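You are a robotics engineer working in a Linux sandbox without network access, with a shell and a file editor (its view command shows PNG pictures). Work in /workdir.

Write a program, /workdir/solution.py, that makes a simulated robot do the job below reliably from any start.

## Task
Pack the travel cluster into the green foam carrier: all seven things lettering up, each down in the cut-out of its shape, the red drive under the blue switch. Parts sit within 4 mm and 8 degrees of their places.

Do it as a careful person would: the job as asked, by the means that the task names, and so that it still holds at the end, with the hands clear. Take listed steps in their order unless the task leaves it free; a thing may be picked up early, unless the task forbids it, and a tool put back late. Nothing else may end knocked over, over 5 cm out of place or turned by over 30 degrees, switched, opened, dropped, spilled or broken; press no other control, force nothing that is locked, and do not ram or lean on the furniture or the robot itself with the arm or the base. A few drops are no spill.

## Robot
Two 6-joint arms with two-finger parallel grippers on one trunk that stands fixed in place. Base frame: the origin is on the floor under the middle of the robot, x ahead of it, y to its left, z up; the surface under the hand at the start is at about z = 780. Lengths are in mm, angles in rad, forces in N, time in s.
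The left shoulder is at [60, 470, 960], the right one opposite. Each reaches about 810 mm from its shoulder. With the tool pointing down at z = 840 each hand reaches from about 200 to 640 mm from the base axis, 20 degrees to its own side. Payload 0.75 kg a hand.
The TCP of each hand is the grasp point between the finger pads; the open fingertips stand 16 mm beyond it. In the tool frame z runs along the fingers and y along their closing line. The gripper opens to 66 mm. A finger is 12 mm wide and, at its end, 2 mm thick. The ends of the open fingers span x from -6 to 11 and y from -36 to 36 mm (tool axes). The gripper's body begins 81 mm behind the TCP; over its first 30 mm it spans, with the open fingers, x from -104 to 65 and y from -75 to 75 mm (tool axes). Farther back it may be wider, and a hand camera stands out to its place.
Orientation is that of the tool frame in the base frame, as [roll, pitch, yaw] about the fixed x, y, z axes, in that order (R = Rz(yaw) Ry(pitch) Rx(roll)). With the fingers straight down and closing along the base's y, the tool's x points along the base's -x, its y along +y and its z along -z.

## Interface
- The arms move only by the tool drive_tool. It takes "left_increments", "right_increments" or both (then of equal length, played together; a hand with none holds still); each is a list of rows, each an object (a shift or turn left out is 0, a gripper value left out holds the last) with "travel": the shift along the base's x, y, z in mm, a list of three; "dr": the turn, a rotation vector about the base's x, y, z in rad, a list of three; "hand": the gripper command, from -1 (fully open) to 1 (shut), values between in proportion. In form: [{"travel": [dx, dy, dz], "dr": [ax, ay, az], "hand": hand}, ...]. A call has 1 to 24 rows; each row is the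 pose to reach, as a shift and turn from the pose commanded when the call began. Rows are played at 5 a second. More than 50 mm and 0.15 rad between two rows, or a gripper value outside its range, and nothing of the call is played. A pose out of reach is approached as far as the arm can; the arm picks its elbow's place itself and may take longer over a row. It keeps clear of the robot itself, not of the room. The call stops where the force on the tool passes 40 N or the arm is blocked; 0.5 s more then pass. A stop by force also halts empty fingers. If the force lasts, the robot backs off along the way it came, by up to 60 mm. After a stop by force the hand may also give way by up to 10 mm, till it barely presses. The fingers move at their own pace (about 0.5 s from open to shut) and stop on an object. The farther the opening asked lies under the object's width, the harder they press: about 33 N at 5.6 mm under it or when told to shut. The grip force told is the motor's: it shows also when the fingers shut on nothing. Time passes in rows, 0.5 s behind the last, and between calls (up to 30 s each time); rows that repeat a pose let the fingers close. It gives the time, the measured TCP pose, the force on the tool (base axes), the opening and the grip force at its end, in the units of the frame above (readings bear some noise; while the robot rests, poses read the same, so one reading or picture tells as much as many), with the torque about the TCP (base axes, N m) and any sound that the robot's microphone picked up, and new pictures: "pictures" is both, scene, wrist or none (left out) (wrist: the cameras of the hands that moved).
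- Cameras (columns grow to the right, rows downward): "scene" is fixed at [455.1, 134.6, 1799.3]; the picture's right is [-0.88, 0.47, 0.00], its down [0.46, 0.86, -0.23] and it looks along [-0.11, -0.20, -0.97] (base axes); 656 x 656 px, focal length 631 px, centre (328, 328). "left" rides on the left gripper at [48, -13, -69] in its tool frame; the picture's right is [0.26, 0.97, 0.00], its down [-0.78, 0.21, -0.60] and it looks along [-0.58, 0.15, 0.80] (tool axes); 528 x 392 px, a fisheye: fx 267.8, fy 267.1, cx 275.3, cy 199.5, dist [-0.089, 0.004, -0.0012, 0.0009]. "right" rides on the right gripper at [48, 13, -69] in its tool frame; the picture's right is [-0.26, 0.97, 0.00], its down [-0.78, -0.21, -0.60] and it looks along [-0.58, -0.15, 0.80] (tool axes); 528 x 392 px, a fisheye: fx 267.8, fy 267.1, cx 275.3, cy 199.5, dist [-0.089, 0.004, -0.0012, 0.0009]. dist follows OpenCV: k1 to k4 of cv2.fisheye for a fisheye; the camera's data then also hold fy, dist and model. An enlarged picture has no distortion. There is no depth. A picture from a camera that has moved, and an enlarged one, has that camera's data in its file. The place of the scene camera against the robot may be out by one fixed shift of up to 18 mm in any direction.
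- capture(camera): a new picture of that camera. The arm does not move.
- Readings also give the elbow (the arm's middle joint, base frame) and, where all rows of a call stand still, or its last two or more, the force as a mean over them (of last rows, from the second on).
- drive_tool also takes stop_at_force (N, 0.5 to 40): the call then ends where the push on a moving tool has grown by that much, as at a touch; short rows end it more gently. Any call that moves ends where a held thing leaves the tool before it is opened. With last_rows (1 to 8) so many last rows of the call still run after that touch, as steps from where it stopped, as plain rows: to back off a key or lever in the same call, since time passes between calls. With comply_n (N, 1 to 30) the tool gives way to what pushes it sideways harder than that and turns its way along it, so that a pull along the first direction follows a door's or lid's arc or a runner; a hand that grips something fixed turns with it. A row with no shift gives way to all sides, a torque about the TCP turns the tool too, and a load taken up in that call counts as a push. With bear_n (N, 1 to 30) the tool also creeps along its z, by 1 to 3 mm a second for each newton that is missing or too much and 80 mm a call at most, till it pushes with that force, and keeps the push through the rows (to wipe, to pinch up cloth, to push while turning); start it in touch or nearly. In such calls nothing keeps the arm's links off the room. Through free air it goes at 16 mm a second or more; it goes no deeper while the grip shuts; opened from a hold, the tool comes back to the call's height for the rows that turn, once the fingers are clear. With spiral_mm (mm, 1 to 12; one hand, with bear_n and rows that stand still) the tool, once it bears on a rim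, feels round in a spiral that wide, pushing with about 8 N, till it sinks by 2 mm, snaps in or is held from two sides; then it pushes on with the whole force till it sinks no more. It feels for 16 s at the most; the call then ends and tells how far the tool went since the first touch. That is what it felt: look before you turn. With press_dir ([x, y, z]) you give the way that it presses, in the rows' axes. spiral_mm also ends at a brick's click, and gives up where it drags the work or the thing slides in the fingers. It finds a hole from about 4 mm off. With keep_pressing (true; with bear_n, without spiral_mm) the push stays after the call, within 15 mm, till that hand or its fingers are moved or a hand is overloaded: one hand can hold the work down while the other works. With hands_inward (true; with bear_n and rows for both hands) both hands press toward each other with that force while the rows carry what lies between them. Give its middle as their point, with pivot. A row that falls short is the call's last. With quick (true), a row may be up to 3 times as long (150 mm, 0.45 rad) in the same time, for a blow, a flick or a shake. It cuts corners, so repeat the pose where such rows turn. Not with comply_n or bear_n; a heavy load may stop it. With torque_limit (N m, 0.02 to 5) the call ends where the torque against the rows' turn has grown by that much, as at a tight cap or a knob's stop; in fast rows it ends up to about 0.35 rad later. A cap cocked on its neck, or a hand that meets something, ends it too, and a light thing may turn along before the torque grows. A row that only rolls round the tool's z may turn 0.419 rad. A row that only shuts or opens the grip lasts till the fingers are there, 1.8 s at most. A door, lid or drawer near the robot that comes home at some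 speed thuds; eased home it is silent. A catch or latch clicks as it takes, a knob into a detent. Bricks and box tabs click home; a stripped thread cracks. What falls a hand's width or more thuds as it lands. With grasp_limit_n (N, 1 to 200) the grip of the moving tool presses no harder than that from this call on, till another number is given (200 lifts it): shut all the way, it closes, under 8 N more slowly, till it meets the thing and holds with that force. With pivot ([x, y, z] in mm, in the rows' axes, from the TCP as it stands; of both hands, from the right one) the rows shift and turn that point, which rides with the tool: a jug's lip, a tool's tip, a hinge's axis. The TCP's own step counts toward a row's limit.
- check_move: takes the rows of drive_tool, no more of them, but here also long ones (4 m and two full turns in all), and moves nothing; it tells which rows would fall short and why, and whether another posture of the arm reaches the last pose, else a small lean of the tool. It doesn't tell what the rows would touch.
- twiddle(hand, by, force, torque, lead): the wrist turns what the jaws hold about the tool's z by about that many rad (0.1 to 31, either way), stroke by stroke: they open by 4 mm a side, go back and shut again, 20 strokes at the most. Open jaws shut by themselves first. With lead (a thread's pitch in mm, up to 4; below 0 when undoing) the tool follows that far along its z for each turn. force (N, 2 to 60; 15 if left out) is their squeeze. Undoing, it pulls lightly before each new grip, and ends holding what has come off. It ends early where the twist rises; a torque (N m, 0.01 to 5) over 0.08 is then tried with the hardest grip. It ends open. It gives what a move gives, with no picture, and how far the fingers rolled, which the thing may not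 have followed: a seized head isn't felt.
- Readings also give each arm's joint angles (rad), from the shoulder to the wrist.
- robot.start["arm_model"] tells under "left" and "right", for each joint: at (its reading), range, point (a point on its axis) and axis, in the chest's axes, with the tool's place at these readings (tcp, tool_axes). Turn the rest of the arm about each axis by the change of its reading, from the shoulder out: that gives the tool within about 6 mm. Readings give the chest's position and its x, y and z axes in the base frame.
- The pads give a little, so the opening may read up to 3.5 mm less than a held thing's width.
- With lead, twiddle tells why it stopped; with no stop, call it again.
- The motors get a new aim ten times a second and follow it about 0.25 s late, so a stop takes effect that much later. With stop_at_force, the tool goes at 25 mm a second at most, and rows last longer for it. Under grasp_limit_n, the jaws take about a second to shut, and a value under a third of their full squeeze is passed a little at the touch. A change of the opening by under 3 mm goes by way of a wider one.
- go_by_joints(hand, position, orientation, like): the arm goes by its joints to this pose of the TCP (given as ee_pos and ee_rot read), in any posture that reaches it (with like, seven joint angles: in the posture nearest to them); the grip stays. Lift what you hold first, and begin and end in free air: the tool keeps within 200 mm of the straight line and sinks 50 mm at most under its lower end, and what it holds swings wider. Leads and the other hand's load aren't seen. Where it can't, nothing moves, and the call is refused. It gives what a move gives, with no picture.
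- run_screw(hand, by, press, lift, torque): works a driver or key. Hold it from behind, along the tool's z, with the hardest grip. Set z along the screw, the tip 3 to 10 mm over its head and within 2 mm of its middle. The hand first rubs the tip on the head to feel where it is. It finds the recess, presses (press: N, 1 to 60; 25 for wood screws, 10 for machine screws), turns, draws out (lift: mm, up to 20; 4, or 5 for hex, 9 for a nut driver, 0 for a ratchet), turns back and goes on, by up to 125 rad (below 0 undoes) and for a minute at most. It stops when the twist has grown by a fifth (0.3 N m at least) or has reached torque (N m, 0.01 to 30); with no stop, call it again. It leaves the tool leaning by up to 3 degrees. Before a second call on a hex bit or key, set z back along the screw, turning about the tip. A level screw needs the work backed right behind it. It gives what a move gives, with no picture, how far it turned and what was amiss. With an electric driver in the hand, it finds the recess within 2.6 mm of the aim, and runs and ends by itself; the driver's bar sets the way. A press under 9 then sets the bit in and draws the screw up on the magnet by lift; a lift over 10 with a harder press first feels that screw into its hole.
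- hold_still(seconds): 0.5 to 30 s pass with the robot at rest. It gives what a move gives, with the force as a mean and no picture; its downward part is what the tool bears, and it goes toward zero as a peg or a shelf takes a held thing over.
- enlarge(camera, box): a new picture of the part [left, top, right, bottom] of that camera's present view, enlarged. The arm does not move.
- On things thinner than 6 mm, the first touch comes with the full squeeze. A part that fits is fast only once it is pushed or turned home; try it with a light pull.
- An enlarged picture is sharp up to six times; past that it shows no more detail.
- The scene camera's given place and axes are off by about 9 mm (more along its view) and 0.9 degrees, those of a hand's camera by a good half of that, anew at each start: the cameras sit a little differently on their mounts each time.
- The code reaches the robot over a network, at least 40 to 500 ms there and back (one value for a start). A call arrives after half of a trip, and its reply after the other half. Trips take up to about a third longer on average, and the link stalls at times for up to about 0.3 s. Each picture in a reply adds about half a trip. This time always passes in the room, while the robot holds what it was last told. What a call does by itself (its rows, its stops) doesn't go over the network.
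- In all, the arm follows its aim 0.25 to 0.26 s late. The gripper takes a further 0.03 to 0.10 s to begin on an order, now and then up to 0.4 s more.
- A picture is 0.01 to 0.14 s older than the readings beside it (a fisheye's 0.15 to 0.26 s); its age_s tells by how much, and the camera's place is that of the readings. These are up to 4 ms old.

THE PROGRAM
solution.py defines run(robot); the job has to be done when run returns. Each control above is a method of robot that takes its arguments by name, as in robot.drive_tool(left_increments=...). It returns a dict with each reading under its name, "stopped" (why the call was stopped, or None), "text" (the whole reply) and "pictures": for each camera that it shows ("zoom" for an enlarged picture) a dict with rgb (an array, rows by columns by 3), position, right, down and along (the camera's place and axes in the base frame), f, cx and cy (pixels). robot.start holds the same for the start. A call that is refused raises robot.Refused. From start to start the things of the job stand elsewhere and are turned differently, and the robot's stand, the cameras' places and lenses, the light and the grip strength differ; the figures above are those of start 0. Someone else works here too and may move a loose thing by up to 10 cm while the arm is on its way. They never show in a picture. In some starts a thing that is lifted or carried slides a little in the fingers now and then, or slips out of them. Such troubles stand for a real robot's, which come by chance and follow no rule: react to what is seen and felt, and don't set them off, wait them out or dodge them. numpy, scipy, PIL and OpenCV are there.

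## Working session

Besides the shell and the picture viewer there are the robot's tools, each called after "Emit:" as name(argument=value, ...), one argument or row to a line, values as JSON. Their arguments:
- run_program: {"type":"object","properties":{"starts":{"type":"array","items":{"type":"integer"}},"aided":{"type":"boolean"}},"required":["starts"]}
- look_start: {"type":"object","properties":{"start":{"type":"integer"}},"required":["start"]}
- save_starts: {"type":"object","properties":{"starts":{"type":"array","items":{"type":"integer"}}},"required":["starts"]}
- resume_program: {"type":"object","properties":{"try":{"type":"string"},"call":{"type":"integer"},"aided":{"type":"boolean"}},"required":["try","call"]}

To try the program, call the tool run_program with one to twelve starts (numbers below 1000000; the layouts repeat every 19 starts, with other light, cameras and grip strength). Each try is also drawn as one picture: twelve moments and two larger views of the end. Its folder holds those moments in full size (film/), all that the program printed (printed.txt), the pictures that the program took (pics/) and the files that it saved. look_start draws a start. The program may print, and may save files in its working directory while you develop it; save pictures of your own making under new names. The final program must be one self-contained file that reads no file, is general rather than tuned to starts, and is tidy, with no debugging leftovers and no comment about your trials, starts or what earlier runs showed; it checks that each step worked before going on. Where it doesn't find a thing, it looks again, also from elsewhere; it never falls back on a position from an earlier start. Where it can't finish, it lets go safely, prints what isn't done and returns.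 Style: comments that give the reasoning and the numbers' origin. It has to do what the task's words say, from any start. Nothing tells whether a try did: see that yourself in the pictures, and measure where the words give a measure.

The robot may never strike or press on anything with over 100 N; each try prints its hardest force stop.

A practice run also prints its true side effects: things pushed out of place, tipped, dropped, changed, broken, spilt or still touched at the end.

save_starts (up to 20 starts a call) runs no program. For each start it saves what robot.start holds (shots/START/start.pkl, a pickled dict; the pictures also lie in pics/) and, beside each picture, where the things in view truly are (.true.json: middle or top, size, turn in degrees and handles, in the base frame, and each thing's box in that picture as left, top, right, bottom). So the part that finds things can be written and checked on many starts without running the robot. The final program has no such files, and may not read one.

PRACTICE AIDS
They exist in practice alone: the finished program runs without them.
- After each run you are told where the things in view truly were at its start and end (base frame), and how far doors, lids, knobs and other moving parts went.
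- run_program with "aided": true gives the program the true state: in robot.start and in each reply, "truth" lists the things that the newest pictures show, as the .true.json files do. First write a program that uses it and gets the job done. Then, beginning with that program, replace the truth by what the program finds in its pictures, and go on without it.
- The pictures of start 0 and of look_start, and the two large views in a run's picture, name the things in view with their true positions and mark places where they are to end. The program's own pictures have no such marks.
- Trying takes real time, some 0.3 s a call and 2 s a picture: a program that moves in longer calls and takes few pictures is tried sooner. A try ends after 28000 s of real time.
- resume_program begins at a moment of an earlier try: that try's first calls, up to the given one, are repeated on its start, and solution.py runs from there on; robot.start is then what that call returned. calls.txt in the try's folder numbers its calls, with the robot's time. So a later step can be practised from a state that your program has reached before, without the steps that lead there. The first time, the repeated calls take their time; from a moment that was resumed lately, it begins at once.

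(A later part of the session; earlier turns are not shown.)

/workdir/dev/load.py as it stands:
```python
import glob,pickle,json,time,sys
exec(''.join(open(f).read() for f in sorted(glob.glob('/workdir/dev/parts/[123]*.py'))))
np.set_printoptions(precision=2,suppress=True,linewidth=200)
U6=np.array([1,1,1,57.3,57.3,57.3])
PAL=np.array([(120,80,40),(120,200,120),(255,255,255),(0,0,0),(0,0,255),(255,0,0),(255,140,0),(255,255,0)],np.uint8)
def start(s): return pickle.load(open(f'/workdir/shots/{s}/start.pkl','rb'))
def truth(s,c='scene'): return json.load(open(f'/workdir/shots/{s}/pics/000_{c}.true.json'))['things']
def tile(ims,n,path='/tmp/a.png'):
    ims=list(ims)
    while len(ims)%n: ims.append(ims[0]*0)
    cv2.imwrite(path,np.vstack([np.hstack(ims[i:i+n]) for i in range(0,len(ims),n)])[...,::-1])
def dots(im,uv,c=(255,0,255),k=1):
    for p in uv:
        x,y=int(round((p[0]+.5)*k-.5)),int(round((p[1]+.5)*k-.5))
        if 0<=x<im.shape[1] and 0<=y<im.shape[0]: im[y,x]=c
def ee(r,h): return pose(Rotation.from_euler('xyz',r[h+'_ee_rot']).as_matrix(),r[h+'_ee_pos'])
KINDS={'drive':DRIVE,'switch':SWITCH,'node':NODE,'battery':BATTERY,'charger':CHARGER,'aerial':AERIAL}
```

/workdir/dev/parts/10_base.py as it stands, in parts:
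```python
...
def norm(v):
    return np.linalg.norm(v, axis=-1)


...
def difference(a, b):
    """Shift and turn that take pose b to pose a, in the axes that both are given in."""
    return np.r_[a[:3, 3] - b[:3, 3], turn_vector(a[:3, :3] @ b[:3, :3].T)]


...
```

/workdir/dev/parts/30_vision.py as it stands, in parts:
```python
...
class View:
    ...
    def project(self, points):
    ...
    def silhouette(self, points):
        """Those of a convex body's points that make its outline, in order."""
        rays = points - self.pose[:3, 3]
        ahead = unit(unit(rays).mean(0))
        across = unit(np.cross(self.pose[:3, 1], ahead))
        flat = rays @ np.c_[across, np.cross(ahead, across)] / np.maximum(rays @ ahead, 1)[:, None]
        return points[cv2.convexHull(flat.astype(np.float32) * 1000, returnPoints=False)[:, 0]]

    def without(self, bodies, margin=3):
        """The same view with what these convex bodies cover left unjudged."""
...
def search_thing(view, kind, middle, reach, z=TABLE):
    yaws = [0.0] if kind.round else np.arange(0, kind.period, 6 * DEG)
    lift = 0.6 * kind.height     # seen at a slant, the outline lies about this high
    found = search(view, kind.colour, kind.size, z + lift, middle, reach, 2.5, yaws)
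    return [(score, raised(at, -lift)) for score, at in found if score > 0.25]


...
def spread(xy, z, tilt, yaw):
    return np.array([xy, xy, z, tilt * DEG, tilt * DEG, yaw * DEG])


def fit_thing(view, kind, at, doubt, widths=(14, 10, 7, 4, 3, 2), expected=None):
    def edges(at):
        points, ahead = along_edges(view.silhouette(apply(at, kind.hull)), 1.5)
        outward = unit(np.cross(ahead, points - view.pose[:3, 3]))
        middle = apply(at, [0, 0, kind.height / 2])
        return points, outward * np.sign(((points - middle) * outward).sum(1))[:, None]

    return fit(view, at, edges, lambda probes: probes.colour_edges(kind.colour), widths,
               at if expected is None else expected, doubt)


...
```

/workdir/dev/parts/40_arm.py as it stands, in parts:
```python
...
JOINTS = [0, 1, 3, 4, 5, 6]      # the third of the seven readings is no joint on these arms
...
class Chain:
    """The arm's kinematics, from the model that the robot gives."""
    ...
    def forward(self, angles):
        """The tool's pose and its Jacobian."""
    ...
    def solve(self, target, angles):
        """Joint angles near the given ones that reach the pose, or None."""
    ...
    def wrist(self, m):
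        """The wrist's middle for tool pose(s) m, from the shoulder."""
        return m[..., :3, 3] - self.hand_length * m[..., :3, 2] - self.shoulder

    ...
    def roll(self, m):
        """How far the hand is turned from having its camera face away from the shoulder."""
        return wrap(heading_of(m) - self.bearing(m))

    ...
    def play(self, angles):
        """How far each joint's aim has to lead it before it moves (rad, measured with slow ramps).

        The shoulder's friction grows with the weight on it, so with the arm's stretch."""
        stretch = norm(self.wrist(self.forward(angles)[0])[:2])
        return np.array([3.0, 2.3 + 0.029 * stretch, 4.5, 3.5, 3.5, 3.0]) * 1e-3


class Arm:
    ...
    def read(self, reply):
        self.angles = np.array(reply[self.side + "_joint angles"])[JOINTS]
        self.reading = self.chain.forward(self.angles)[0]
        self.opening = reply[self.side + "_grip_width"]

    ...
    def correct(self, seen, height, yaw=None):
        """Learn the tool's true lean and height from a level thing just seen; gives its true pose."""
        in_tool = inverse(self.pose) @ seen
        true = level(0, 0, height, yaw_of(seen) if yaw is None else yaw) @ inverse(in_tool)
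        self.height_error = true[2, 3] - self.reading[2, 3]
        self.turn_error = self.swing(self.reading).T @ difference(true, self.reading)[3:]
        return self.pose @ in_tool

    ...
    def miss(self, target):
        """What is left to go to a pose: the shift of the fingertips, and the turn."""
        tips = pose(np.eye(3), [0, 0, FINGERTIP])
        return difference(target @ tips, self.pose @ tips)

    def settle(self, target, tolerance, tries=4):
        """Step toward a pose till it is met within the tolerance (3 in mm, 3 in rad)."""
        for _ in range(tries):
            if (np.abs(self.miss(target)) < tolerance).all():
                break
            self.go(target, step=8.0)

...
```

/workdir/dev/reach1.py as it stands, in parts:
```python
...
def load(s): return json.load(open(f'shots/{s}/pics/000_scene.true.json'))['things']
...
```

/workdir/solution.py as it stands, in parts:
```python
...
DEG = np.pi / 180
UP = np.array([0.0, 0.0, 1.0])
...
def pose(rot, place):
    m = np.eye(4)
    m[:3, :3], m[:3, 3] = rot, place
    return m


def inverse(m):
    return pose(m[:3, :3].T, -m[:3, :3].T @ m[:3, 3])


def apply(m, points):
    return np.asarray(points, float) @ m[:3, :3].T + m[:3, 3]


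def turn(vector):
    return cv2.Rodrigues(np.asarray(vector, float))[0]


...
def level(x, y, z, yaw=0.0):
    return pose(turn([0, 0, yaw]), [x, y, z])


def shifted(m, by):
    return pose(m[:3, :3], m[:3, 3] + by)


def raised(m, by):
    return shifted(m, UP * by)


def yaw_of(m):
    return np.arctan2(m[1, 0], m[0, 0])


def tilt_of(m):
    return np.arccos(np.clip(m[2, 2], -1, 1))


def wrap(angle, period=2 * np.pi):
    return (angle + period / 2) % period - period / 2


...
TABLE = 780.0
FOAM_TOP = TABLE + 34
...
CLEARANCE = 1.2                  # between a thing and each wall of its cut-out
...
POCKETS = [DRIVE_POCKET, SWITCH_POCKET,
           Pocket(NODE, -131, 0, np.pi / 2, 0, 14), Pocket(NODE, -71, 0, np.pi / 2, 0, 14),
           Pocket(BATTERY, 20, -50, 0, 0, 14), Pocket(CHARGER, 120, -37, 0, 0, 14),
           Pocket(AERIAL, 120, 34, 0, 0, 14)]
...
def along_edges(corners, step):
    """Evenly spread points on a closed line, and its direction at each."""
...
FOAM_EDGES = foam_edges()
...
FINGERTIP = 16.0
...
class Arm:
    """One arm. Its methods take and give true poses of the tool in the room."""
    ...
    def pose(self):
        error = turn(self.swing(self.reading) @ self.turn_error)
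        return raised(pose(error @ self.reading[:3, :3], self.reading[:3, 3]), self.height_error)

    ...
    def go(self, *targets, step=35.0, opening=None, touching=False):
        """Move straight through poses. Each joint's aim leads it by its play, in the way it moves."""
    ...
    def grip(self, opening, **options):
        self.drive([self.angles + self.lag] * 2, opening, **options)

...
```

Emit:
run_program(
  starts=[1,20],
)

```text
start 1: the program crashed; ended at 65 s after 60 calls; force stops 0; side effects: none; picture: runs/011_start1/film.png
truly, at the start (base frame, mm): green foam carrier middle [474.0, 112.0, 797.0], turned 10.0 degrees; red pocket drive middle [453.0, -266.0, 788.0], turned 117.0 degrees; blue pocket switch middle [556.0, 319.0, 791.0], turned -101.0 degrees; white slim node middle [336.0, 320.0, 791.0], turned 17.0 degrees; white slim node middle [407.0, -62.0, 791.0], turned -102.0 degrees; orange battery middle [300.0, -65.0, 792.0], turned 45.0 degrees; black charger middle [471.0, -415.0, 794.0], turned -59.0 degrees; yellow puck aerial middle [533.0, -108.0, 791.0], turned 3.0 degrees; foam wedge middle [556.0, -313.0, 789.0], turned -90.0 degrees
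truly, at the end (base frame, mm): green foam carrier middle [474.0, 112.0, 797.0], turned 10.0 degrees; red pocket drive middle [453.0, -266.0, 788.0], turned 117.0 degrees; blue pocket switch middle [556.0, 319.0, 791.0], turned -101.0 degrees; white slim node middle [336.0, 320.0, 791.0], turned 17.0 degrees; white slim node middle [407.0, -62.0, 791.0], turned -102.0 degrees; orange battery middle [300.0, -65.0, 792.0], turned 45.0 degrees; black charger middle [471.0, -415.0, 794.0], turned -59.0 degrees; yellow puck aerial middle [533.0, -108.0, 791.0], turned 3.0 degrees; power bank middle [825.0, 80.0, 788.0], turned -90.0 degrees; charge level button middle [830.0, 80.0, 798.0], slid to -0.0 (shut 0.0, open 1.0); router lead usb plug middle [715.0, -140.0, 784.0], turned 37.0 degrees; foam wedge middle [556.0, -313.0, 789.0], turned -90.0 degrees
truly, parts that move: charge level button slides from 0 (shut) to 1 (open) mm: -0 at the start, -0 to -0 on the way, -0 at the end
hover [ 2.9 -0.9 -0.8 -0.1  0.1  0. ]
go [-0.1 -0.9  0.2  0.1  0.1  0. ]
    [ 0.6 -1.5  1.6 -0.1 -0.2  0. ][-0.4 -1.8 -0.  -0.3 -0.2 -0.2][ 1.1  0.2 -0.  -0.3 -0.2  0.2]
    [ 0.9  1.  -0.  -0.1 -0.   0.1][-0.9  0.7 -0.8  0.3  0.2  0.1][-0.7  0.3 -0.8  0.2  0.2  0. ]
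    [-0.8 -1.1  1.3 -0.  -0.2 -0. ][-0.6 -1.4  0.8 -0.2 -0.3 -0.3][-0.7  1.4 -1.6  0.   0.3  0.1]
    [ 1.1  0.9 -0.5  0.2  0.2  0.2][ 1.6 -1.8  2.8 -0.3 -0.4 -0.1][ 0.2 -1.2  0.4 -0.2 -0.2 -0.3]
hover [ 0.6 -1.6  8.9 -0.4 -1.6 -0. ]
go [-0.9  0.8 -2.   0.3 -0.1 -0.1]
    [-0.6 -0.  -0.6 -0.1  0.  -0.1][ 1.3 -0.3  2.  -0.3 -0.1  0.2][ 1.5  1.   0.9  0.  -0.2  0.2]
    [-1.2  0.8 -2.6  0.4  0.4  0.1][ 0.6 -1.8  1.8 -0.3 -0.1 -0.2][ 0.9 -0.6  1.4 -0.4 -0.2 -0.2]
    [ 0.3 -0.3  1.3  0.1 -0.3  0.3][-1.9  0.2  0.4  0.2  0.2  0.1][-0.6  0.5 -2.5  0.3  0.3 -0. ]
    [ 0.4  1.1 -0.4 -0.1  0.3 -0. ][ 1.8  0.3  2.3 -0.3 -0.1  0. ][ 1.5 -0.9  1.5 -0.  -0.6  0. ]
hover [-0.4  0.1  4.2  0.1 -1.8 -0.1]
go [-0.1  0.3 -4.4  0.4  0.3  0.2]
    [ 1.5 -0.7  3.4 -0.2 -0.4  0.1][-0.7  0.3  0.9 -0.1 -0.   0.1][-1.7  1.2 -3.4  0.4  0.5 -0.1]
    [ 0.5 -0.2  1.  -0.   0.1 -0.1][ 1.1 -0.1  1.  -0.  -0.1 -0.2][ 1.1 -0.1  0.3 -0.1 -0.2 -0. ]
    [-1.8  1.3 -5.4  0.5  0.5  0.1][-0.9 -0.2 -0.2 -0.   0.1 -0. ][ 0.8 -1.2  0.7 -0.3 -0.4 -0.2]
    [-1.2  0.6 -2.7  0.3  0.2  0.1][ 1.4 -0.2  4.9 -0.2 -0.2  0.2][ 1.4 -1.7  4.9 -0.6 -0.3  0.1]
hover [-0.   0.7  5.8 -1.4 -0.3 -0.3]
go [ 2.9 -0.7  3.9 -0.3 -0.3 -0.1]
    [ 0.8  0.1  1.7 -0.2 -0.4  0. ][-0.7  0.5 -0.8  0.1  0.1  0.1][-1.1  0.2 -1.4  0.1  0.2 -0.3]
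    [ 0.2  0.5 -0.3 -0.   0.2  0.3][ 0.5 -0.1 -1.3 -0.   0.1 -0.1][ 1.3 -0.2  0.5  0.  -0.3 -0.1]
    [-1.3  1.1 -1.8  0.1  0.2 -0.1][ 0.2  0.1 -0.1  0.   0.2 -0.1][ 2.1  0.6  0.3  0.2 -0.3  0.1]
    [-0.8  0.7 -2.   0.2  0.1  0.1][-0.7  0.2  0.5  0.2  0.2  0.1][-0.9 -2.1  0.9 -0.3  0.2 -0.2]
Traceback (most recent call last):
  File "solution.py", line 699, in run
    T=down(*p); a.go(raised(T,50)); print('hover',a.miss(raised(T,50))*U); a.go(T,step=12); print('go',a.miss(T)*U)
                ~~~~^^^^^^^^^^^^^^
  File "solution.py", line 650, in go
    raise Trouble(f"the {self.side} arm does not reach along this way")
<run_path>.Trouble: the left arm does not reach along this way

start 20: the program crashed; ended at 66 s after 60 calls; force stops 0; side effects: none; picture: runs/011_start20/film.png
truly, at the start (base frame, mm): green foam carrier middle [474.0, 112.0, 797.0], turned 10.0 degrees; red pocket drive middle [453.0, -266.0, 788.0], turned 117.0 degrees; blue pocket switch middle [556.0, 319.0, 791.0], turned -101.0 degrees; white slim node middle [336.0, 320.0, 791.0], turned 17.0 degrees; white slim node middle [407.0, -62.0, 791.0], turned -102.0 degrees; orange battery middle [300.0, -65.0, 792.0], turned 45.0 degrees; black charger middle [471.0, -415.0, 794.0], turned -59.0 degrees; yellow puck aerial middle [533.0, -108.0, 791.0], turned 3.0 degrees; foam wedge middle [556.0, -313.0, 789.0], turned -90.0 degrees; router lead usb plug middle [715.0, -140.0, 784.0], turned 37.0 degrees
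truly, at the end (base frame, mm): green foam carrier middle [474.0, 112.0, 797.0], turned 10.0 degrees; red pocket drive middle [453.0, -266.0, 788.0], turned 117.0 degrees; blue pocket switch middle [556.0, 319.0, 791.0], turned -101.0 degrees; white slim node middle [336.0, 320.0, 791.0], turned 17.0 degrees; white slim node middle [407.0, -62.0, 791.0], turned -102.0 degrees; orange battery middle [300.0, -65.0, 792.0], turned 45.0 degrees; black charger middle [471.0, -415.0, 794.0], turned -59.0 degrees; yellow puck aerial middle [533.0, -108.0, 791.0], turned 3.0 degrees; power bank middle [825.0, 80.0, 788.0], turned -90.0 degrees; charge level button middle [830.0, 80.0, 798.0], slid to -0.0 (shut 0.0, open 1.0); foam wedge middle [556.0, -313.0, 789.0], turned -90.0 degrees; router lead usb plug middle [715.0, -140.0, 784.0], turned 37.0 degrees
truly, parts that move: charge level button slides from 0 (shut) to 1 (open) mm: -0 at the start, -0 to -0 on the way, -0 at the end
hover [ 2.5 -2.8  3.1 -0.3 -0.1 -0.2]
go [ 0.4 -1.  -1.8  0.1  0.2  0.1]
    [-0.9  0.1  1.1 -0.1 -0.1  0.1][-0.9  0.5  0.4 -0.1 -0.   0. ][-0.5  1.6 -0.7  0.1  0.1  0. ]
    [ 0.8  0.4 -1.   0.1  0.1  0.1][ 0.3 -1.2  0.2  0.1 -0.1 -0.2][-0.4 -1.4  0.8 -0.1 -0.  -0.3]
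    [ 1.3  0.6  1.3 -0.1 -0.3  0.2][ 0.8  0.1 -0.1 -0.1 -0.1  0.3][-0.5  0.7 -1.3  0.   0.2 -0. ]
    [-1.2  0.2  0.2  0.2  0.2 -0.1][-0.7 -0.2  1.1  0.1  0.1 -0.1][ 1.8 -1.1  1.1 -0.3 -0.5  0.2]
hover [ 1.7 -1.7  8.7 -0.4 -1.9 -0.2]
go [-1.1  1.4 -2.6  0.5 -0.2 -0.2]
    [ 0.2 -0.1  1.5 -0.2  0.2  0.3][ 1.3 -0.3  0.9 -0.3 -0.2 -0.1][-1.8  2.2 -3.4  0.7  0.6 -0.1]
    [ 2.1 -2.4  1.5 -0.2 -0.2 -0. ][ 1.2 -2.1  0.6 -0.2 -0.   0. ][-0.6  0.2 -2.2  0.   0.  -0. ]
    [ 0.8  0.7 -0.1 -0.1 -0.1  0.1][-0.7  2.1 -2.1  0.2  0.2  0.2][-2.2  0.5 -0.7  0.3  0.3 -0.1]
    [-0.5 -1.7  3.1 -0.4 -0.3 -0.2][ 0.4  0.4  2.6  0.  -0.2  0.1][-1.5 -0.7 -0.1 -0.2  0.4 -0. ]
hover [ 0.8 -0.1  5.1 -0.1 -1.9 -0. ]
go [-1.3 -0.4 -4.7  0.6  0.1  0. ]
    [ 1.8  0.2  1.3  0.1  0.2 -0. ][ 2.   0.6  2.9 -0.  -0.1  0. ][-0.1  0.2  1.  -0.1 -0.2  0.1]
    [-0.9  1.2 -2.2  0.   0.1 -0. ][-0.9  1.1 -0.1  0.   0.1 -0. ][ 0.2  0.1  1.  -0.1  0.  -0. ]
    [-1.2  0.   0.1 -0.   0.1 -0. ][ 0.4 -0.  -0.3  0.2 -0.1  0.2][ 1.  -1.5  2.6 -0.3 -0.3 -0. ]
    [ 0.3 -0.8 -0.3 -0.1 -0.2 -0. ][ 1.  -0.5  1.8 -0.2 -0.1 -0.1][ 1.4 -0.1  1.8 -0.2 -0.1 -0. ]
hover [ 0.2 -1.9  7.7 -1.8 -0.7 -0.3]
go [2.6 1.5 2.1 0.  0.1 0.2]
    [ 1.1 -0.1  2.6 -0.2 -0.3  0. ][-0.8 -0.1 -0.5  0.2 -0.1 -0.1][-2.4  0.1 -3.1  0.3  0.3 -0.2]
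    [ 0.  -0.2 -0.9 -0.  -0.  -0. ][ 0.2  0.1  0.8  0.1  0.1 -0.2][ 2.  -0.8  2.2 -0.3 -0.3  0.1]
    [-0.3  0.8 -0.6 -0.   0.   0.1][-0.5  1.7 -2.1  0.2  0.2 -0. ][ 0.1  1.5 -0.5  0.4  0.3 -0.2]
    [ 0.7 -0.8  3.  -0.1  0.   0.5][ 2.3 -1.9  3.3 -0.3 -0.6  0. ][-0.4 -1.   1.5 -0.4  0.  -0.2]
Traceback (most recent call last):
  File "solution.py", line 699, in run
    T=down(*p); a.go(raised(T,50)); print('hover',a.miss(raised(T,50))*U); a.go(T,step=12); print('go',a.miss(T)*U)
                ~~~~^^^^^^^^^^^^^^
  File "solution.py", line 650, in go
    raise Trouble(f"the {self.side} arm does not reach along this way")
<run_path>.Trouble: the left arm does not reach along this way
```

```bash
cd /workdir/dev; cat > t_servo.py <<'E'
import pickle
def down(x,y,z,yaw,pitch=0): return pose(turn([0,0,yaw])@turn([0,-pitch,0])@np.diag([-1.,1,-1]),[x,y,z])
class Spy:
    def __init__(s,r): s.r=r; s.start=r.start; s.log=[]; s.Refused=r.Refused
    def drive_tool(s,**k):
        r=s.r.drive_tool(**k); s.log.append((k,{a:b for a,b in r.items() if a!='pictures'})); return r
def run(robot):
    robot=Spy(robot); rng=np.random.default_rng(0)
    for side,sg in(('left',1),('right',-1)):
        a=Arm(robot,side)
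        for p in [(330,300,850,.3,0),(400,200,850,-.3,0),(450,100,850,-1,0),(480,70,850,-2,0),(580,110,850,-.6,.4)]:
            T=down(p[0],p[1]*sg,p[2],p[3]*sg,p[4]); a.go(raised(T,40))
            for k in range(14):
                a.go(shifted(T,np.r_[rng.normal(0,2,2),[20,0,40,20,10,0,25,22,10,0,10,0,30,50][k]]),step=[8,12,20][k%3])
                if k in(2,5): a.grip(66)
        a.go(down(250,400*sg,1100,0))
    pickle.dump((dict((k,v) for k,v in robot.start.items() if k!='pictures'),robot.log),open('log.pkl','wb'))
E
cat parts/[1234]*.py t_servo.py > ../solution.py
```

```text
(no output)
```

Emit:
run_program(
  starts=[1,20,7],
)

```text
start 1: the program ran to its end; ended at 214 s after 172 calls; force stops 0; side effects: none; picture: runs/012_start1/film.png
truly, at the start (base frame, mm): green foam carrier middle [474.0, 112.0, 797.0], turned 10.0 degrees; red pocket drive middle [453.0, -266.0, 788.0], turned 117.0 degrees; blue pocket switch middle [556.0, 319.0, 791.0], turned -101.0 degrees; white slim node middle [336.0, 320.0, 791.0], turned 17.0 degrees; white slim node middle [407.0, -62.0, 791.0], turned -102.0 degrees; orange battery middle [300.0, -65.0, 792.0], turned 45.0 degrees; black charger middle [471.0, -415.0, 794.0], turned -59.0 degrees; yellow puck aerial middle [533.0, -108.0, 791.0], turned 3.0 degrees; foam wedge middle [556.0, -313.0, 789.0], turned -90.0 degrees
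truly, at the end (base frame, mm): green foam carrier middle [474.0, 112.0, 797.0], turned 10.0 degrees; red pocket drive middle [453.0, -266.0, 788.0], turned 117.0 degrees; blue pocket switch middle [556.0, 319.0, 791.0], turned -101.0 degrees; white slim node middle [336.0, 320.0, 791.0], turned 17.0 degrees; white slim node middle [407.0, -62.0, 791.0], turned -102.0 degrees; orange battery middle [300.0, -65.0, 792.0], turned 45.0 degrees; black charger middle [471.0, -415.0, 794.0], turned -59.0 degrees; yellow puck aerial middle [533.0, -108.0, 791.0], turned 3.0 degrees
truly, parts that move: charge level button slides from 0 (shut) to 1 (open) mm: -0 at the start, -0 to -0 on the way, -0 at the end

start 20: the program ran to its end; ended at 217 s after 172 calls; force stops 0; side effects: none; picture: runs/012_start20/film.png
truly, at the start (base frame, mm): green foam carrier middle [474.0, 112.0, 797.0], turned 10.0 degrees; red pocket drive middle [453.0, -266.0, 788.0], turned 117.0 degrees; blue pocket switch middle [556.0, 319.0, 791.0], turned -101.0 degrees; white slim node middle [336.0, 320.0, 791.0], turned 17.0 degrees; white slim node middle [407.0, -62.0, 791.0], turned -102.0 degrees; orange battery middle [300.0, -65.0, 792.0], turned 45.0 degrees; black charger middle [471.0, -415.0, 794.0], turned -59.0 degrees; yellow puck aerial middle [533.0, -108.0, 791.0], turned 3.0 degrees; foam wedge middle [556.0, -313.0, 789.0], turned -90.0 degrees; router lead usb plug middle [715.0, -140.0, 784.0], turned 37.0 degrees
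truly, at the end (base frame, mm): green foam carrier middle [474.0, 112.0, 797.0], turned 10.0 degrees; red pocket drive middle [453.0, -266.0, 788.0], turned 117.0 degrees; blue pocket switch middle [556.0, 319.0, 791.0], turned -101.0 degrees; white slim node middle [336.0, 320.0, 791.0], turned 17.0 degrees; white slim node middle [407.0, -62.0, 791.0], turned -102.0 degrees; orange battery middle [300.0, -65.0, 792.0], turned 45.0 degrees; black charger middle [471.0, -415.0, 794.0], turned -59.0 degrees; yellow puck aerial middle [533.0, -108.0, 791.0], turned 3.0 degrees
truly, parts that move: charge level button slides from 0 (shut) to 1 (open) mm: -0 at the start, -0 to -0 on the way, -0 at the end

start 7: the program ran to its end; ended at 271 s after 172 calls; force stops 0; side effects: none; picture: runs/012_start7/film.png
truly, at the start (base frame, mm): green foam carrier middle [527.0, 67.0, 797.0], turned -34.0 degrees; red pocket drive middle [389.0, -188.0, 788.0], turned 67.0 degrees; blue pocket switch middle [512.0, 312.0, 791.0], turned 106.0 degrees; white slim node middle [377.0, 308.0, 791.0], turned 105.0 degrees; white slim node middle [554.0, -194.0, 791.0], turned -20.0 degrees; orange battery middle [438.0, -402.0, 792.0], turned -55.0 degrees; black charger middle [348.0, -362.0, 794.0], turned 41.0 degrees; yellow puck aerial middle [305.0, -187.0, 791.0], turned 161.0 degrees; foam wedge middle [556.0, -313.0, 789.0], turned -90.0 degrees; router lead usb plug middle [715.0, -140.0, 784.0], turned 37.0 degrees
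truly, at the end (base frame, mm): green foam carrier middle [527.0, 67.0, 797.0], turned -34.0 degrees; red pocket drive middle [389.0, -188.0, 788.0], turned 67.0 degrees; blue pocket switch middle [512.0, 312.0, 791.0], turned 106.0 degrees; white slim node middle [377.0, 308.0, 791.0], turned 105.0 degrees; white slim node middle [554.0, -194.0, 791.0], turned -20.0 degrees; orange battery middle [438.0, -402.0, 792.0], turned -55.0 degrees; black charger middle [348.0, -362.0, 794.0], turned 41.0 degrees; yellow puck aerial middle [305.0, -187.0, 791.0], turned 161.0 degrees
```

```bash
cd /workdir/dev; cat > e_servo.py <<'E'
from load import *
exec(open('parts/40_arm.py').read())
np.set_printoptions(precision=1)
for run in sys.argv[1:]:
  st,L=pickle.load(open(f'/workdir/runs/{run}/log.pkl','rb'))
  for side in('left','right'):
    ch=Chain(st['arm_model'][side],pose(np.transpose(st['chest axes']),st['chest position']))
    cmd=ee(st,side); cmd[:3,:3]=np.diag([-1.,1,-1]); q=np.array(st[side+'_joint angles'])[JOINTS]; D=[]
    for k,r in L:
        rows=k.get(side+'_increments')
        if not rows: continue
        cmd=pose(turn(rows[-1]['dr'])@cmd[:3,:3],cmd[:3,3]+rows[-1]['travel'])
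        q2=np.array(r[side+'_joint angles'])[JOINTS]; aim=ch.solve(cmd,q2)
        if aim is not None: D.append(np.r_[(aim-q2)*1e3,(q2-q)*1e3,norm(ch.wrist(cmd)[:2]),norm(difference(ch.forward(q2)[0],ee(r,side))[:3])])
        q=q2
    D=np.array(D); print(run,side,'fk err',D[:,13].max())
    for r0,r1 in[(0,350),(350,480),(480,548),(548,700)]:
        S=D[(D[:,12]>r0)&(D[:,12]<=r1)]; o=f'  r {S[:,12].mean():.0f}'
        for j in range(6):
            up=S[S[:,6+j]>4,j]; dn=S[S[:,6+j]<-4,j]
            o+=f' | {np.mean(up):5.1f}±{np.std(up):.1f} {np.mean(dn):5.1f}±{np.std(dn):.1f}' if len(up) and len(dn) else ' |       -'
        print(o)
  if len(sys.argv)==2:
    for d in D[34:68]: print(d[:3],d[6:9],d[12].round())
E
python3 e_servo.py 012_start1 012_start20 012_start7; python3 e_servo.py 012_start7 | tail -34
```

```text
012_start1 left fk err 1.1916034392816535
  r 312 |   3.8±0.6  -2.2±1.3 |  16.6±2.2  -4.2±9.3 |   6.5±6.9  -5.6±2.2 |  -1.4±4.4  -2.4±3.2 | -17.1±3.4 -23.7±2.7 |   4.6±1.6   1.0±2.5
  r 433 |   4.0±2.4  -1.7±1.3 |   9.1±2.0 -20.0±1.7 |   3.5±3.5  -5.4±3.1 |  -4.0±0.2  -4.7±1.4 | -15.2±4.3 -18.7±3.6 |   8.8±1.6   2.6±3.8
  r 537 |   4.0±1.5  -2.5±1.3 |   0.7±2.3 -33.3±2.9 |   9.3±6.5  -1.7±4.5 |  -2.4±1.5  -4.7±3.9 | -14.1±3.6 -22.0±4.3 |   7.2±3.4   3.0±3.2
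  r 565 |   3.4±1.1  -2.0±2.3 |  -6.7±6.3 -41.5±5.4 |  14.5±11.0  12.2±11.1 |  -2.4±4.2  -4.4±2.6 | -24.5±6.9 -26.2±6.1 |   5.0±3.9   2.0±4.1
012_start1 right fk err 1.25210030289189
  r 311 |   3.6±3.0  -3.3±3.6 |  15.9±2.0  -6.9±9.4 |   9.8±6.2  -3.4±2.1 |   1.9±1.2   1.3±2.2 | -18.4±4.3 -27.3±2.7 |   5.4±5.1  -1.5±4.1
  r 434 |   4.1±2.3  -1.2±1.1 |   8.9±1.5 -19.8±2.8 |   6.4±2.5  -7.7±4.8 |   0.1±3.1  -1.6±1.4 | -13.7±4.0 -18.2±2.9 |   6.3±1.5   1.8±4.0
  r 536 |   3.7±0.6   0.2±1.3 |   4.2±1.6 -34.2±3.1 |   8.6±5.6  -3.0±8.7 |  -0.6±0.0  -2.8±1.8 | -15.4±5.5 -17.1±5.4 |   6.8±3.3   3.6±3.8
  r 564 |   4.7±1.2   0.3±2.3 |  -5.5±7.4 -36.8±9.7 |  15.4±12.8   6.9±13.5 |  -0.4±1.8  -5.4±2.0 | -19.0±9.2 -23.8±8.4 |   6.7±3.1   3.0±3.2
012_start20 left fk err 1.1407052056605467
  r 313 |   7.5±4.6   0.9±3.1 |  17.6±2.9  -1.6±7.6 |   2.4±5.6 -12.5±2.8 |  -1.8±1.6  -2.0±0.7 | -11.0±2.6 -18.6±4.9 |   7.9±5.6   5.1±3.7
  r 435 |   5.3±2.8  -1.2±0.6 |   9.8±2.8 -16.6±3.6 |  -2.7±2.7 -14.9±3.9 |  -0.7±0.0  -7.7±0.0 |  -6.3±2.6 -13.0±4.6 |  10.4±3.1   1.0±1.8
  r 538 |   6.1±2.2   0.2±1.8 |   6.4±5.0 -28.8±1.9 |   0.4±6.2 -13.5±7.2 |  -8.3±4.0 -11.4±0.0 |  -8.2±4.2 -17.4±4.4 |  10.5±3.6   4.2±3.6
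  r 566 |   4.4±1.8   1.0±2.7 |  -1.3±6.8 -30.7±8.7 |   3.3±11.1  -4.2±9.4 |  -5.9±3.1  -7.4±4.7 | -17.5±7.2 -19.0±8.1 |   9.1±4.4   5.3±3.0
012_start20 right fk err 1.2615043237645764
  r 310 |  -0.1±2.6  -7.2±2.8 |  15.6±1.6 -12.5±4.8 |  13.1±5.8  -0.1±2.7 |   3.6±0.2   2.6±0.7 | -20.3±1.7 -28.7±3.6 |   0.7±4.8  -1.5±3.4
  r 433 |   1.5±1.9  -3.6±0.8 |   8.0±2.2 -19.0±1.8 |  11.6±2.2  -6.9±2.5 |  -0.2±2.1  -2.1±1.5 | -12.3±1.9 -23.3±2.5 |   2.6±1.4  -0.7±2.8
  r 535 |   2.8±1.4  -2.2±1.4 |  -2.3±3.1 -38.8±3.5 |  20.9±7.0   6.9±8.3 |  -0.3±1.2  -1.4±0.8 | -19.5±6.7 -25.5±5.0 |   7.8±3.6   2.5±2.1
  r 564 |   2.5±1.3  -1.0±1.8 |  -9.6±9.9 -42.3±7.5 |  22.8±14.5  21.6±22.6 |  -0.7±4.2  -4.2±1.7 | -28.0±12.6 -28.4±9.5 |   9.5±2.4   4.1±4.3
012_start7 left fk err 1.0940984966624763
  r 311 |   2.7±4.0  -0.7±1.3 |  15.3±1.6  -9.7±2.9 |  12.2±5.3  -2.7±2.9 |  -2.1±0.8  -4.2±2.9 | -21.3±3.9 -28.1±4.8 |   7.1±4.6   4.7±2.1
  r 433 |   3.9±2.6   0.5±0.9 |   7.3±3.0 -21.9±2.2 |   9.5±4.0  -2.7±3.9 |   0.3±0.0  -8.3±0.4 | -17.8±3.4 -21.8±2.2 |  10.1±2.7   4.0±2.9
  r 536 |   4.7±0.6  -1.2±1.3 |  -1.7±3.9 -37.7±4.1 |  16.8±3.8   9.9±11.2 |  -0.8±1.0  -7.3±2.3 | -23.3±6.4 -25.1±3.0 |  11.3±1.8   4.9±3.2
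  r 564 |   1.5±0.8  -0.4±2.2 | -16.3±9.3 -49.3±7.3 |  32.6±19.7  31.2±17.8 |  -3.5±2.4  -6.2±3.8 | -38.1±9.8 -34.8±11.2 |   7.9±3.0   3.8±3.6
012_start7 right fk err 1.1665342530961862
  r 311 |   4.5±1.5  -2.9±4.7 |  13.0±2.3  -9.1±4.2 |  12.3±4.5  -5.1±0.9 |   2.5±1.0   2.8±2.4 | -12.7±2.7 -27.2±3.2 |   4.5±4.9   2.6±2.9
  r 434 |   3.5±1.3  -1.6±1.9 |   8.2±2.7 -21.5±2.3 |   3.9±4.0  -3.2±2.0 |       - | -11.6±2.5 -16.3±4.1 |   6.9±4.1   3.1±3.3
  r 535 |   2.8±0.8  -1.0±1.6 |   0.1±2.4 -31.0±2.9 |   7.3±4.4  -0.8±3.5 |  -0.6±0.8  -2.5±0.6 | -10.1±2.6 -15.6±3.1 |   6.5±4.2   3.3±4.5
  r 564 |   3.1±1.2   0.1±1.8 |  -5.3±9.9 -38.8±8.3 |   9.9±9.5   9.8±15.6 |  -1.8±2.4  -4.7±2.3 | -20.6±8.9 -20.2±8.2 |   9.0±3.3   4.7±2.8
[ 3.2 -1.7 -1.8] [  77.  374. -585.] 539.0
[  3.3 -26.6   2.2] [  7. -16.  61.] 530.0
[6.5 4.5 0.7] [-2. 35.  9.] 537.0
[  1.8 -30.3  -2.2] [  5. -38. -58.] 532.0
[ -0.2 -30.3  -0.2] [ 2.  0. -2.] 532.0
[1.9 0.5 7.3] [-2. 22. 39.] 536.0
[-2.6 -0.8  2.1] [-5. 19.  0.] 538.0
[-1.2 -7.2 12.4] [-5.  0. 23.] 535.0
[-1.2 -7.2 11.4] [0. 0. 1.] 535.0
[  1.6 -35.8   2.4] [ 12. -12. -56.] 535.0
[-1.7 -2.6 -0.5] [ 0.  9. -5.] 541.0
[ -2.6 -33.8  10.2] [-3. -7. 39.] 533.0
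[ 1.7 -2.1 10.9] [-6. 17. 12.] 537.0
[  4.1 -30.1  -1. ] [  0. -22.  -4.] 533.0
[ 3.9  2.6 -6.9] [13. 28. -8.] 540.0
[ -1.8 -32.    6. ] [-16. -49. -28.] 532.0
[  3.  -28.7  -2.1] [ 10.  -9. -44.] 533.0
[  0.8 -28.5  26.7] [ -12.  297. -480.] 582.0
[  3.7 -44.   29.9] [ 11. -54.  94.] 574.0
[-0.9 -3.1  7. ] [-6. 21. 81.] 579.0
[  2.4 -54.3  35.5] [   4.   -7. -149.] 574.0
[  2.4 -52.3  36.5] [ 0. -2. -1.] 574.0
[ -0.2 -39.2  20.8] [ -4. -38. 151.] 570.0
[ 4.9 -3.9  1.9] [  4.  66. -73.] 583.0
[  3.2 -40.1  17.2] [  2. -44.  93.] 572.0
[  3.2 -38.1  16.2] [ 0. -2.  1.] 572.0
[  3.2 -43.7  12.8] [  0. -10. -49.] 571.0
[  6.8 -39.   16.6] [  1. -23.  48.] 568.0
[-1.1 -2.  -1.5] [ -5.  53. -55.] 580.0
[ 0.8 -9.5 23.2] [-3. 14.  2.] 580.0
[  6.4 -10.5  12.4] [  0.  12. -40.] 582.0
[  1.9 -15.4  16.1] [17. -4. 24.] 581.0
[ -1.6 -48.7  23.9] [-12. -35. -29.] 573.0
[  0.  -22.2  36.4] [  -2.   21. -108.] 579.0
```

```bash
cd /workdir/dev; python3 - <<'E'
s=open('parts/40_arm.py').read()
s=s.replace("np.array([3.0, 2.3 + 0.029 * stretch, 4.5, 3.5, 3.5, 3.0])","np.array([2.7, 2.0 + 0.027 * stretch, 5.0, 3.0, 3.0, 2.7])")
open('parts/40_arm.py','w').write(s)
s=open('parts/30_vision.py').read()
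s=s.replace('''def fit_thing(view, kind, at, doubt, widths=(14, 10, 7, 4, 3, 2), expected=None):
    def edges(at):
        points, ahead = along_edges(view.silhouette(apply(at, kind.hull)), 1.5)
''','''def fit_thing(view, kind, at, doubt, widths=(14, 10, 7, 4, 3, 2), expected=None, sunk_to=-np.inf):
    """`sunk_to` is the height of the rim that hides a thing's lower part."""
    def edges(at):
        hull = apply(at, kind.hull)
        hull[:, 2] = np.maximum(hull[:, 2], sunk_to)
        points, ahead = along_edges(view.silhouette(hull), 1.5)
''')
open('parts/30_vision.py','w').write(s)
E
cat > parts/50_hand.py <<'E'


# ---------------------------------------------------------------- taking and placing

PAD = np.array([4.2, 0, FINGERTIP])    # the middle between the fingertips, in the tool frame
CLOSE = spread(1.5, 3.5, 1.0, 0.6)     # as near to a pose as the joints' slip lets a hand settle


def hand_pose(point, heading, lean):
    """The tool with its fingertips at a point, leaning about the line that they close along."""
    rot = turn([0, 0, heading]) @ turn([0, -lean, 0]) @ np.diag([-1.0, 1, -1])
    return pose(rot, point - rot @ PAD)


def grip_on(kind, heading, lean):
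    """The tool in a thing's frame. Only its top 11 mm are held: the cut-outs leave no finger room."""
    return hand_pose(UP * (kind.height - min(11, 0.55 * kind.height)), heading, lean)


def backed(m, by):
    return shifted(m, -by * m[:3, 2])


def upright(kind, seen, near):
    """A seen pose set level about its top's middle, and of its like turns the one nearest to `near`."""
    yaw = yaw_of(near) + (0 if kind.round else wrap(yaw_of(seen) - yaw_of(near), kind.period))
    return level(*(apply(seen, UP * kind.height) - UP * kind.height), yaw)


def hooked(kind, corner, inset, depth, share):
    """A thing over its cut-out with one lower corner `depth` down in it and `inset` off both walls.

    At share 1 the far ends of both edges from that corner are 7 mm higher, so the corner enters
    although the rest still overhangs."""
    half = kind.size[:2] / 2
    rise = np.minimum(7 / kind.size[:2], 12 * DEG) * share
    if kind.round:
        corner, rise = corner * np.sqrt(0.5), np.full(2, 12 * DEG * share)
    low = np.r_[corner * half, 0]
    rot = turn([-corner[1] * rise[1], corner[0] * rise[0], 0])
    return pose(rot, np.r_[corner * (half + CLEARANCE - inset), -depth] - rot @ low)
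E
cat > harness.py <<'E'


# ---- dev harness
import os, pickle, time
np.set_printoptions(precision=1, suppress=True, linewidth=220)
U6 = np.array([1, 1, 1, 57.3, 57.3, 57.3])
os.makedirs('dbg', exist_ok=True)
_n = [0]; _last = [None, None]
def _canvas(view):
    if _last[0] is not view.rgb:
        _n[0] += 1; _last[:] = [view.rgb, view.rgb.copy()]
        pickle.dump({k: v for k, v in view.__dict__.items() if k in ('pose', 'rgb', 'bend', 'focal', 'centre', 'wood')}, open(f'dbg/{_n[0]:03d}.pkl', 'wb'))
    return _last[1]
def _dots(view, pts, c):
    im = _canvas(view)
    for x, y in np.round(view.project(pts)).astype(int):
        if 0 <= x < im.shape[1] and 0 <= y < im.shape[0]: im[y, x] = c if view.clear[y, x] else (90, 90, 90)
    cv2.imwrite(f'dbg/{_n[0]:03d}.png', im[..., ::-1])
_ft, _fc, _go = fit_thing, fit_carrier, Arm.go
def fit_thing(view, kind, at, *a, **k):
    r = _ft(view, kind, at, *a, **k)
    h = apply(r[0], kind.hull); h[:, 2] = np.maximum(h[:, 2], k.get('sunk_to', -1e9))
    _dots(view, along_edges(view.silhouette(h), 1.5)[0], (0, 255, 255))
    pickle.dump((kind.name, at, a, k, view.clear > 0), open(f'dbg/{_n[0]:03d}_t.pkl', 'wb'))
    print(f'      #{_n[0]} {kind.name} at', r[0][:3, 3], f'yaw {yaw_of(r[0])/DEG:.1f} tilt {tilt_of(r[0])/DEG:.1f} moved', difference(inverse(at) @ r[0], np.eye(4)) * U6, f'{r[1]:.2f} {r[2]}')
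    return r
def fit_carrier(view, at, *a, **k):
    r = _fc(view, at, *a, **k); _dots(view, apply(r[0], FOAM_EDGES[0]), (255, 0, 255))
    pickle.dump((at, a, k, view.clear > 0), open(f'dbg/{_n[0]:03d}_c.pkl', 'wb'))
    print(f'      #{_n[0]} carrier at', r[0][:3, 3], f'yaw {yaw_of(r[0])/DEG:.1f} tilt {tilt_of(r[0])/DEG:.1f} moved', difference(inverse(at) @ r[0], np.eye(4)) * U6, f'{r[1]:.2f} {r[2]}')
    return r
def _go2(self, *t, **k):
    _go(self, *t, **k)
    print(f'    go {self.side}', t[-1][:3, 3], 'miss', self.miss(t[-1]) * U6, f'open {self.opening}', 'T' if k.get('touching') else '')
Arm.go = _go2
E
cat > t_ins.py <<'E'
def sight(arm, kind, at, reach):
    view = arm.look(empty=True)
    hits = search_thing(view, kind, at[:3, 3], reach, at[2, 3])
    seen, share, n = fit_thing(view, kind, hits[0][1], spread(15, 8, 2.5, 15))
    return upright(kind, seen, at)
def see_carrier(arm, view, carrier, doubt, widths):
    seen, share, n = fit_carrier(view, carrier, doubt, widths)
    return arm.correct(seen, FOAM_TOP), seen
def run(robot):
    T = {t['name'] + str(i): t for i, t in enumerate(robot.start['truth'])}
    arms = {h: Arm(robot, h) for h in ('left', 'right')}
    c = [t for k, t in T.items() if 'carrier' in k][0]; carrier = level(*c['centre'][:2], FOAM_TOP, c['yaw'] * DEG)
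    for h, sg in (('left', 1), ('right', -1)): arms[h].go(hand_pose(np.array([220, 520 * sg, 1100]), 0, 0))
    done = []
    for key, idx, side, pocket, lean in JOBS[round(c['centre'][0])]:
        arm = arms[side]; pocket = POCKETS[pocket]; kind = pocket.kind; lean *= DEG
        t = [t for k, t in T.items() if key in k][idx]; at = level(*t['centre'][:2], TABLE, t['yaw'] * DEG)
        print('==', key, side, lean / DEG)
        def cost(m): return norm(arm.chain.wrist(m)) / 10 + abs(arm.chain.roll(m)) + 100 * (abs(arm.chain.roll(m)) > 2.8)
        grip = min((grip_on(kind, a, lean) for a in np.arange(0, 6.28, kind.period)), key=lambda g: cost(at @ g))
        op = min(66, kind.width + 22)
        hover = backed(at @ grip, 70)
        arm.go(raised(hover, 40), hover, opening=op)
        at = sight(arm, kind, at, 100)
        arm.go(backed(at @ grip, 25), step=15)
        at = sight(arm, kind, at, 30)
        arm.settle(backed(at @ grip, 25), spread(2.5, 6, 2, 2), 2)
        arm.go(at @ grip, step=8)
        held = inverse(arm.pose) @ at
        arm.grip(0); print('opening', arm.opening)
        arm.go(raised(arm.pose, 25), step=12)
        held = inverse(arm.pose) @ fit_thing(arm.look(), kind, arm.pose @ held, spread(4, 4, 5, 4))[0]
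        print('held', difference(grip @ held, np.eye(4)) * U6)
        arm.go(raised(backed(arm.pose, 30), 40))
        rim = min((pocket.rim @ level(0, 0, 0, a) for a in np.arange(0, 6.28, kind.period)), key=lambda r: cost(carrier @ r @ inverse(held)))
        corner = min(np.array([(1, 1), (1, -1), (-1, 1), (-1, -1)]), key=lambda s: cost(carrier @ rim @ hooked(kind, s, 4, 5, 1) @ inverse(held)))
        def tool(inset, depth, share): return carrier @ rim @ hooked(kind, corner, inset, depth, share) @ inverse(held)
        def look(doubt, widths, sunk=-1e9):
            nonlocal carrier, held
            view = arm.look()
            held = inverse(arm.pose) @ fit_thing(view, kind, arm.pose @ held, spread(3, 3, 4, 3), sunk_to=sunk)[0]
            view = view.without([apply(arm.pose @ held, kind.hull)] + [apply(carrier @ p.floor, p.kind.hull) for p in done])
            carrier = see_carrier(arm, view, carrier, doubt, widths)[0]
            rel = inverse(carrier @ rim) @ arm.pose @ held
            print('   rel', difference(rel, np.eye(4)) * U6, 'held', difference(grip @ held, np.eye(4)) * U6, 'err', arm.turn_error / DEG, round(arm.height_error, 1))
        up = -pocket.rim[2, 3]
        arm.go(raised(tool(4, -40 - up, 1), 30), tool(4, -40 - up, 1))
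        look(spread(10, 8, 3, 6), (24, 16, 12, 8, 5, 3, 2))
        arm.go(tool(4, -8, 1), step=12)
        look(spread(2, 2, 1, 1), (8, 5, 3, 2))
        arm.settle(tool(4, -8, 1), CLOSE * [1, 1, 2, 1, 1, 1], 3)
        arm.go(tool(4, 5, 1), step=6, touching=True)
        look(spread(2, 2, 1, 1), (8, 5, 3, 2), FOAM_TOP - up)
        arm.go(tool(-2.5, 5, 1), step=3, touching=True)
        look(spread(2, 2, 1, 1), (8, 5, 3, 2), FOAM_TOP - up)
        arm.go(tool(-1.5, 8, 0), step=4, touching=True)
        look(spread(2, 2, 1, 1), (8, 5, 3, 2), FOAM_TOP - up)
        arm.grip(min(66, kind.width + 9))
        arm.go(backed(arm.pose, 35), step=12)
        view = arm.look(); done.append(pocket)
        seen = fit_thing(view, kind, carrier @ pocket.floor @ inverse(pocket.rim) @ rim, spread(2, 6, 4, 2), sunk_to=FOAM_TOP - up)[0]
        seen = inverse(arm.pose) @ seen
        carrier = see_carrier(arm, view.without([apply(carrier @ p.floor, p.kind.hull) for p in done]), carrier, spread(2, 2, 1, 1), (8, 5, 3, 2))[0]
        print('   final', difference(inverse(carrier @ rim) @ arm.pose @ seen, np.eye(4)) * U6)
        arm.go(backed(arm.pose, 70))
        arm.go(hand_pose(np.array([220, 520 * (1 if side == 'left' else -1), 1100]), 0, 0))
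JOBS = {415: [('drive', 0, 'right', 0, 0), ('battery', 0, 'right', 4, 0), ('aerial', 0, 'right', 6, 0), ('charger', 0, 'right', 5, 25), ('node', 0, 'left', 2, 0)],
        440: [('drive', 0, 'left', 0, 20), ('switch', 0, 'left', 1, 0), ('node', 0, 'left', 2, 25), ('battery', 0, 'left', 4, 30)]}
E
cat parts/[1-5]*.py harness.py t_ins.py > ../solution.py
```

```text
(no output)
```

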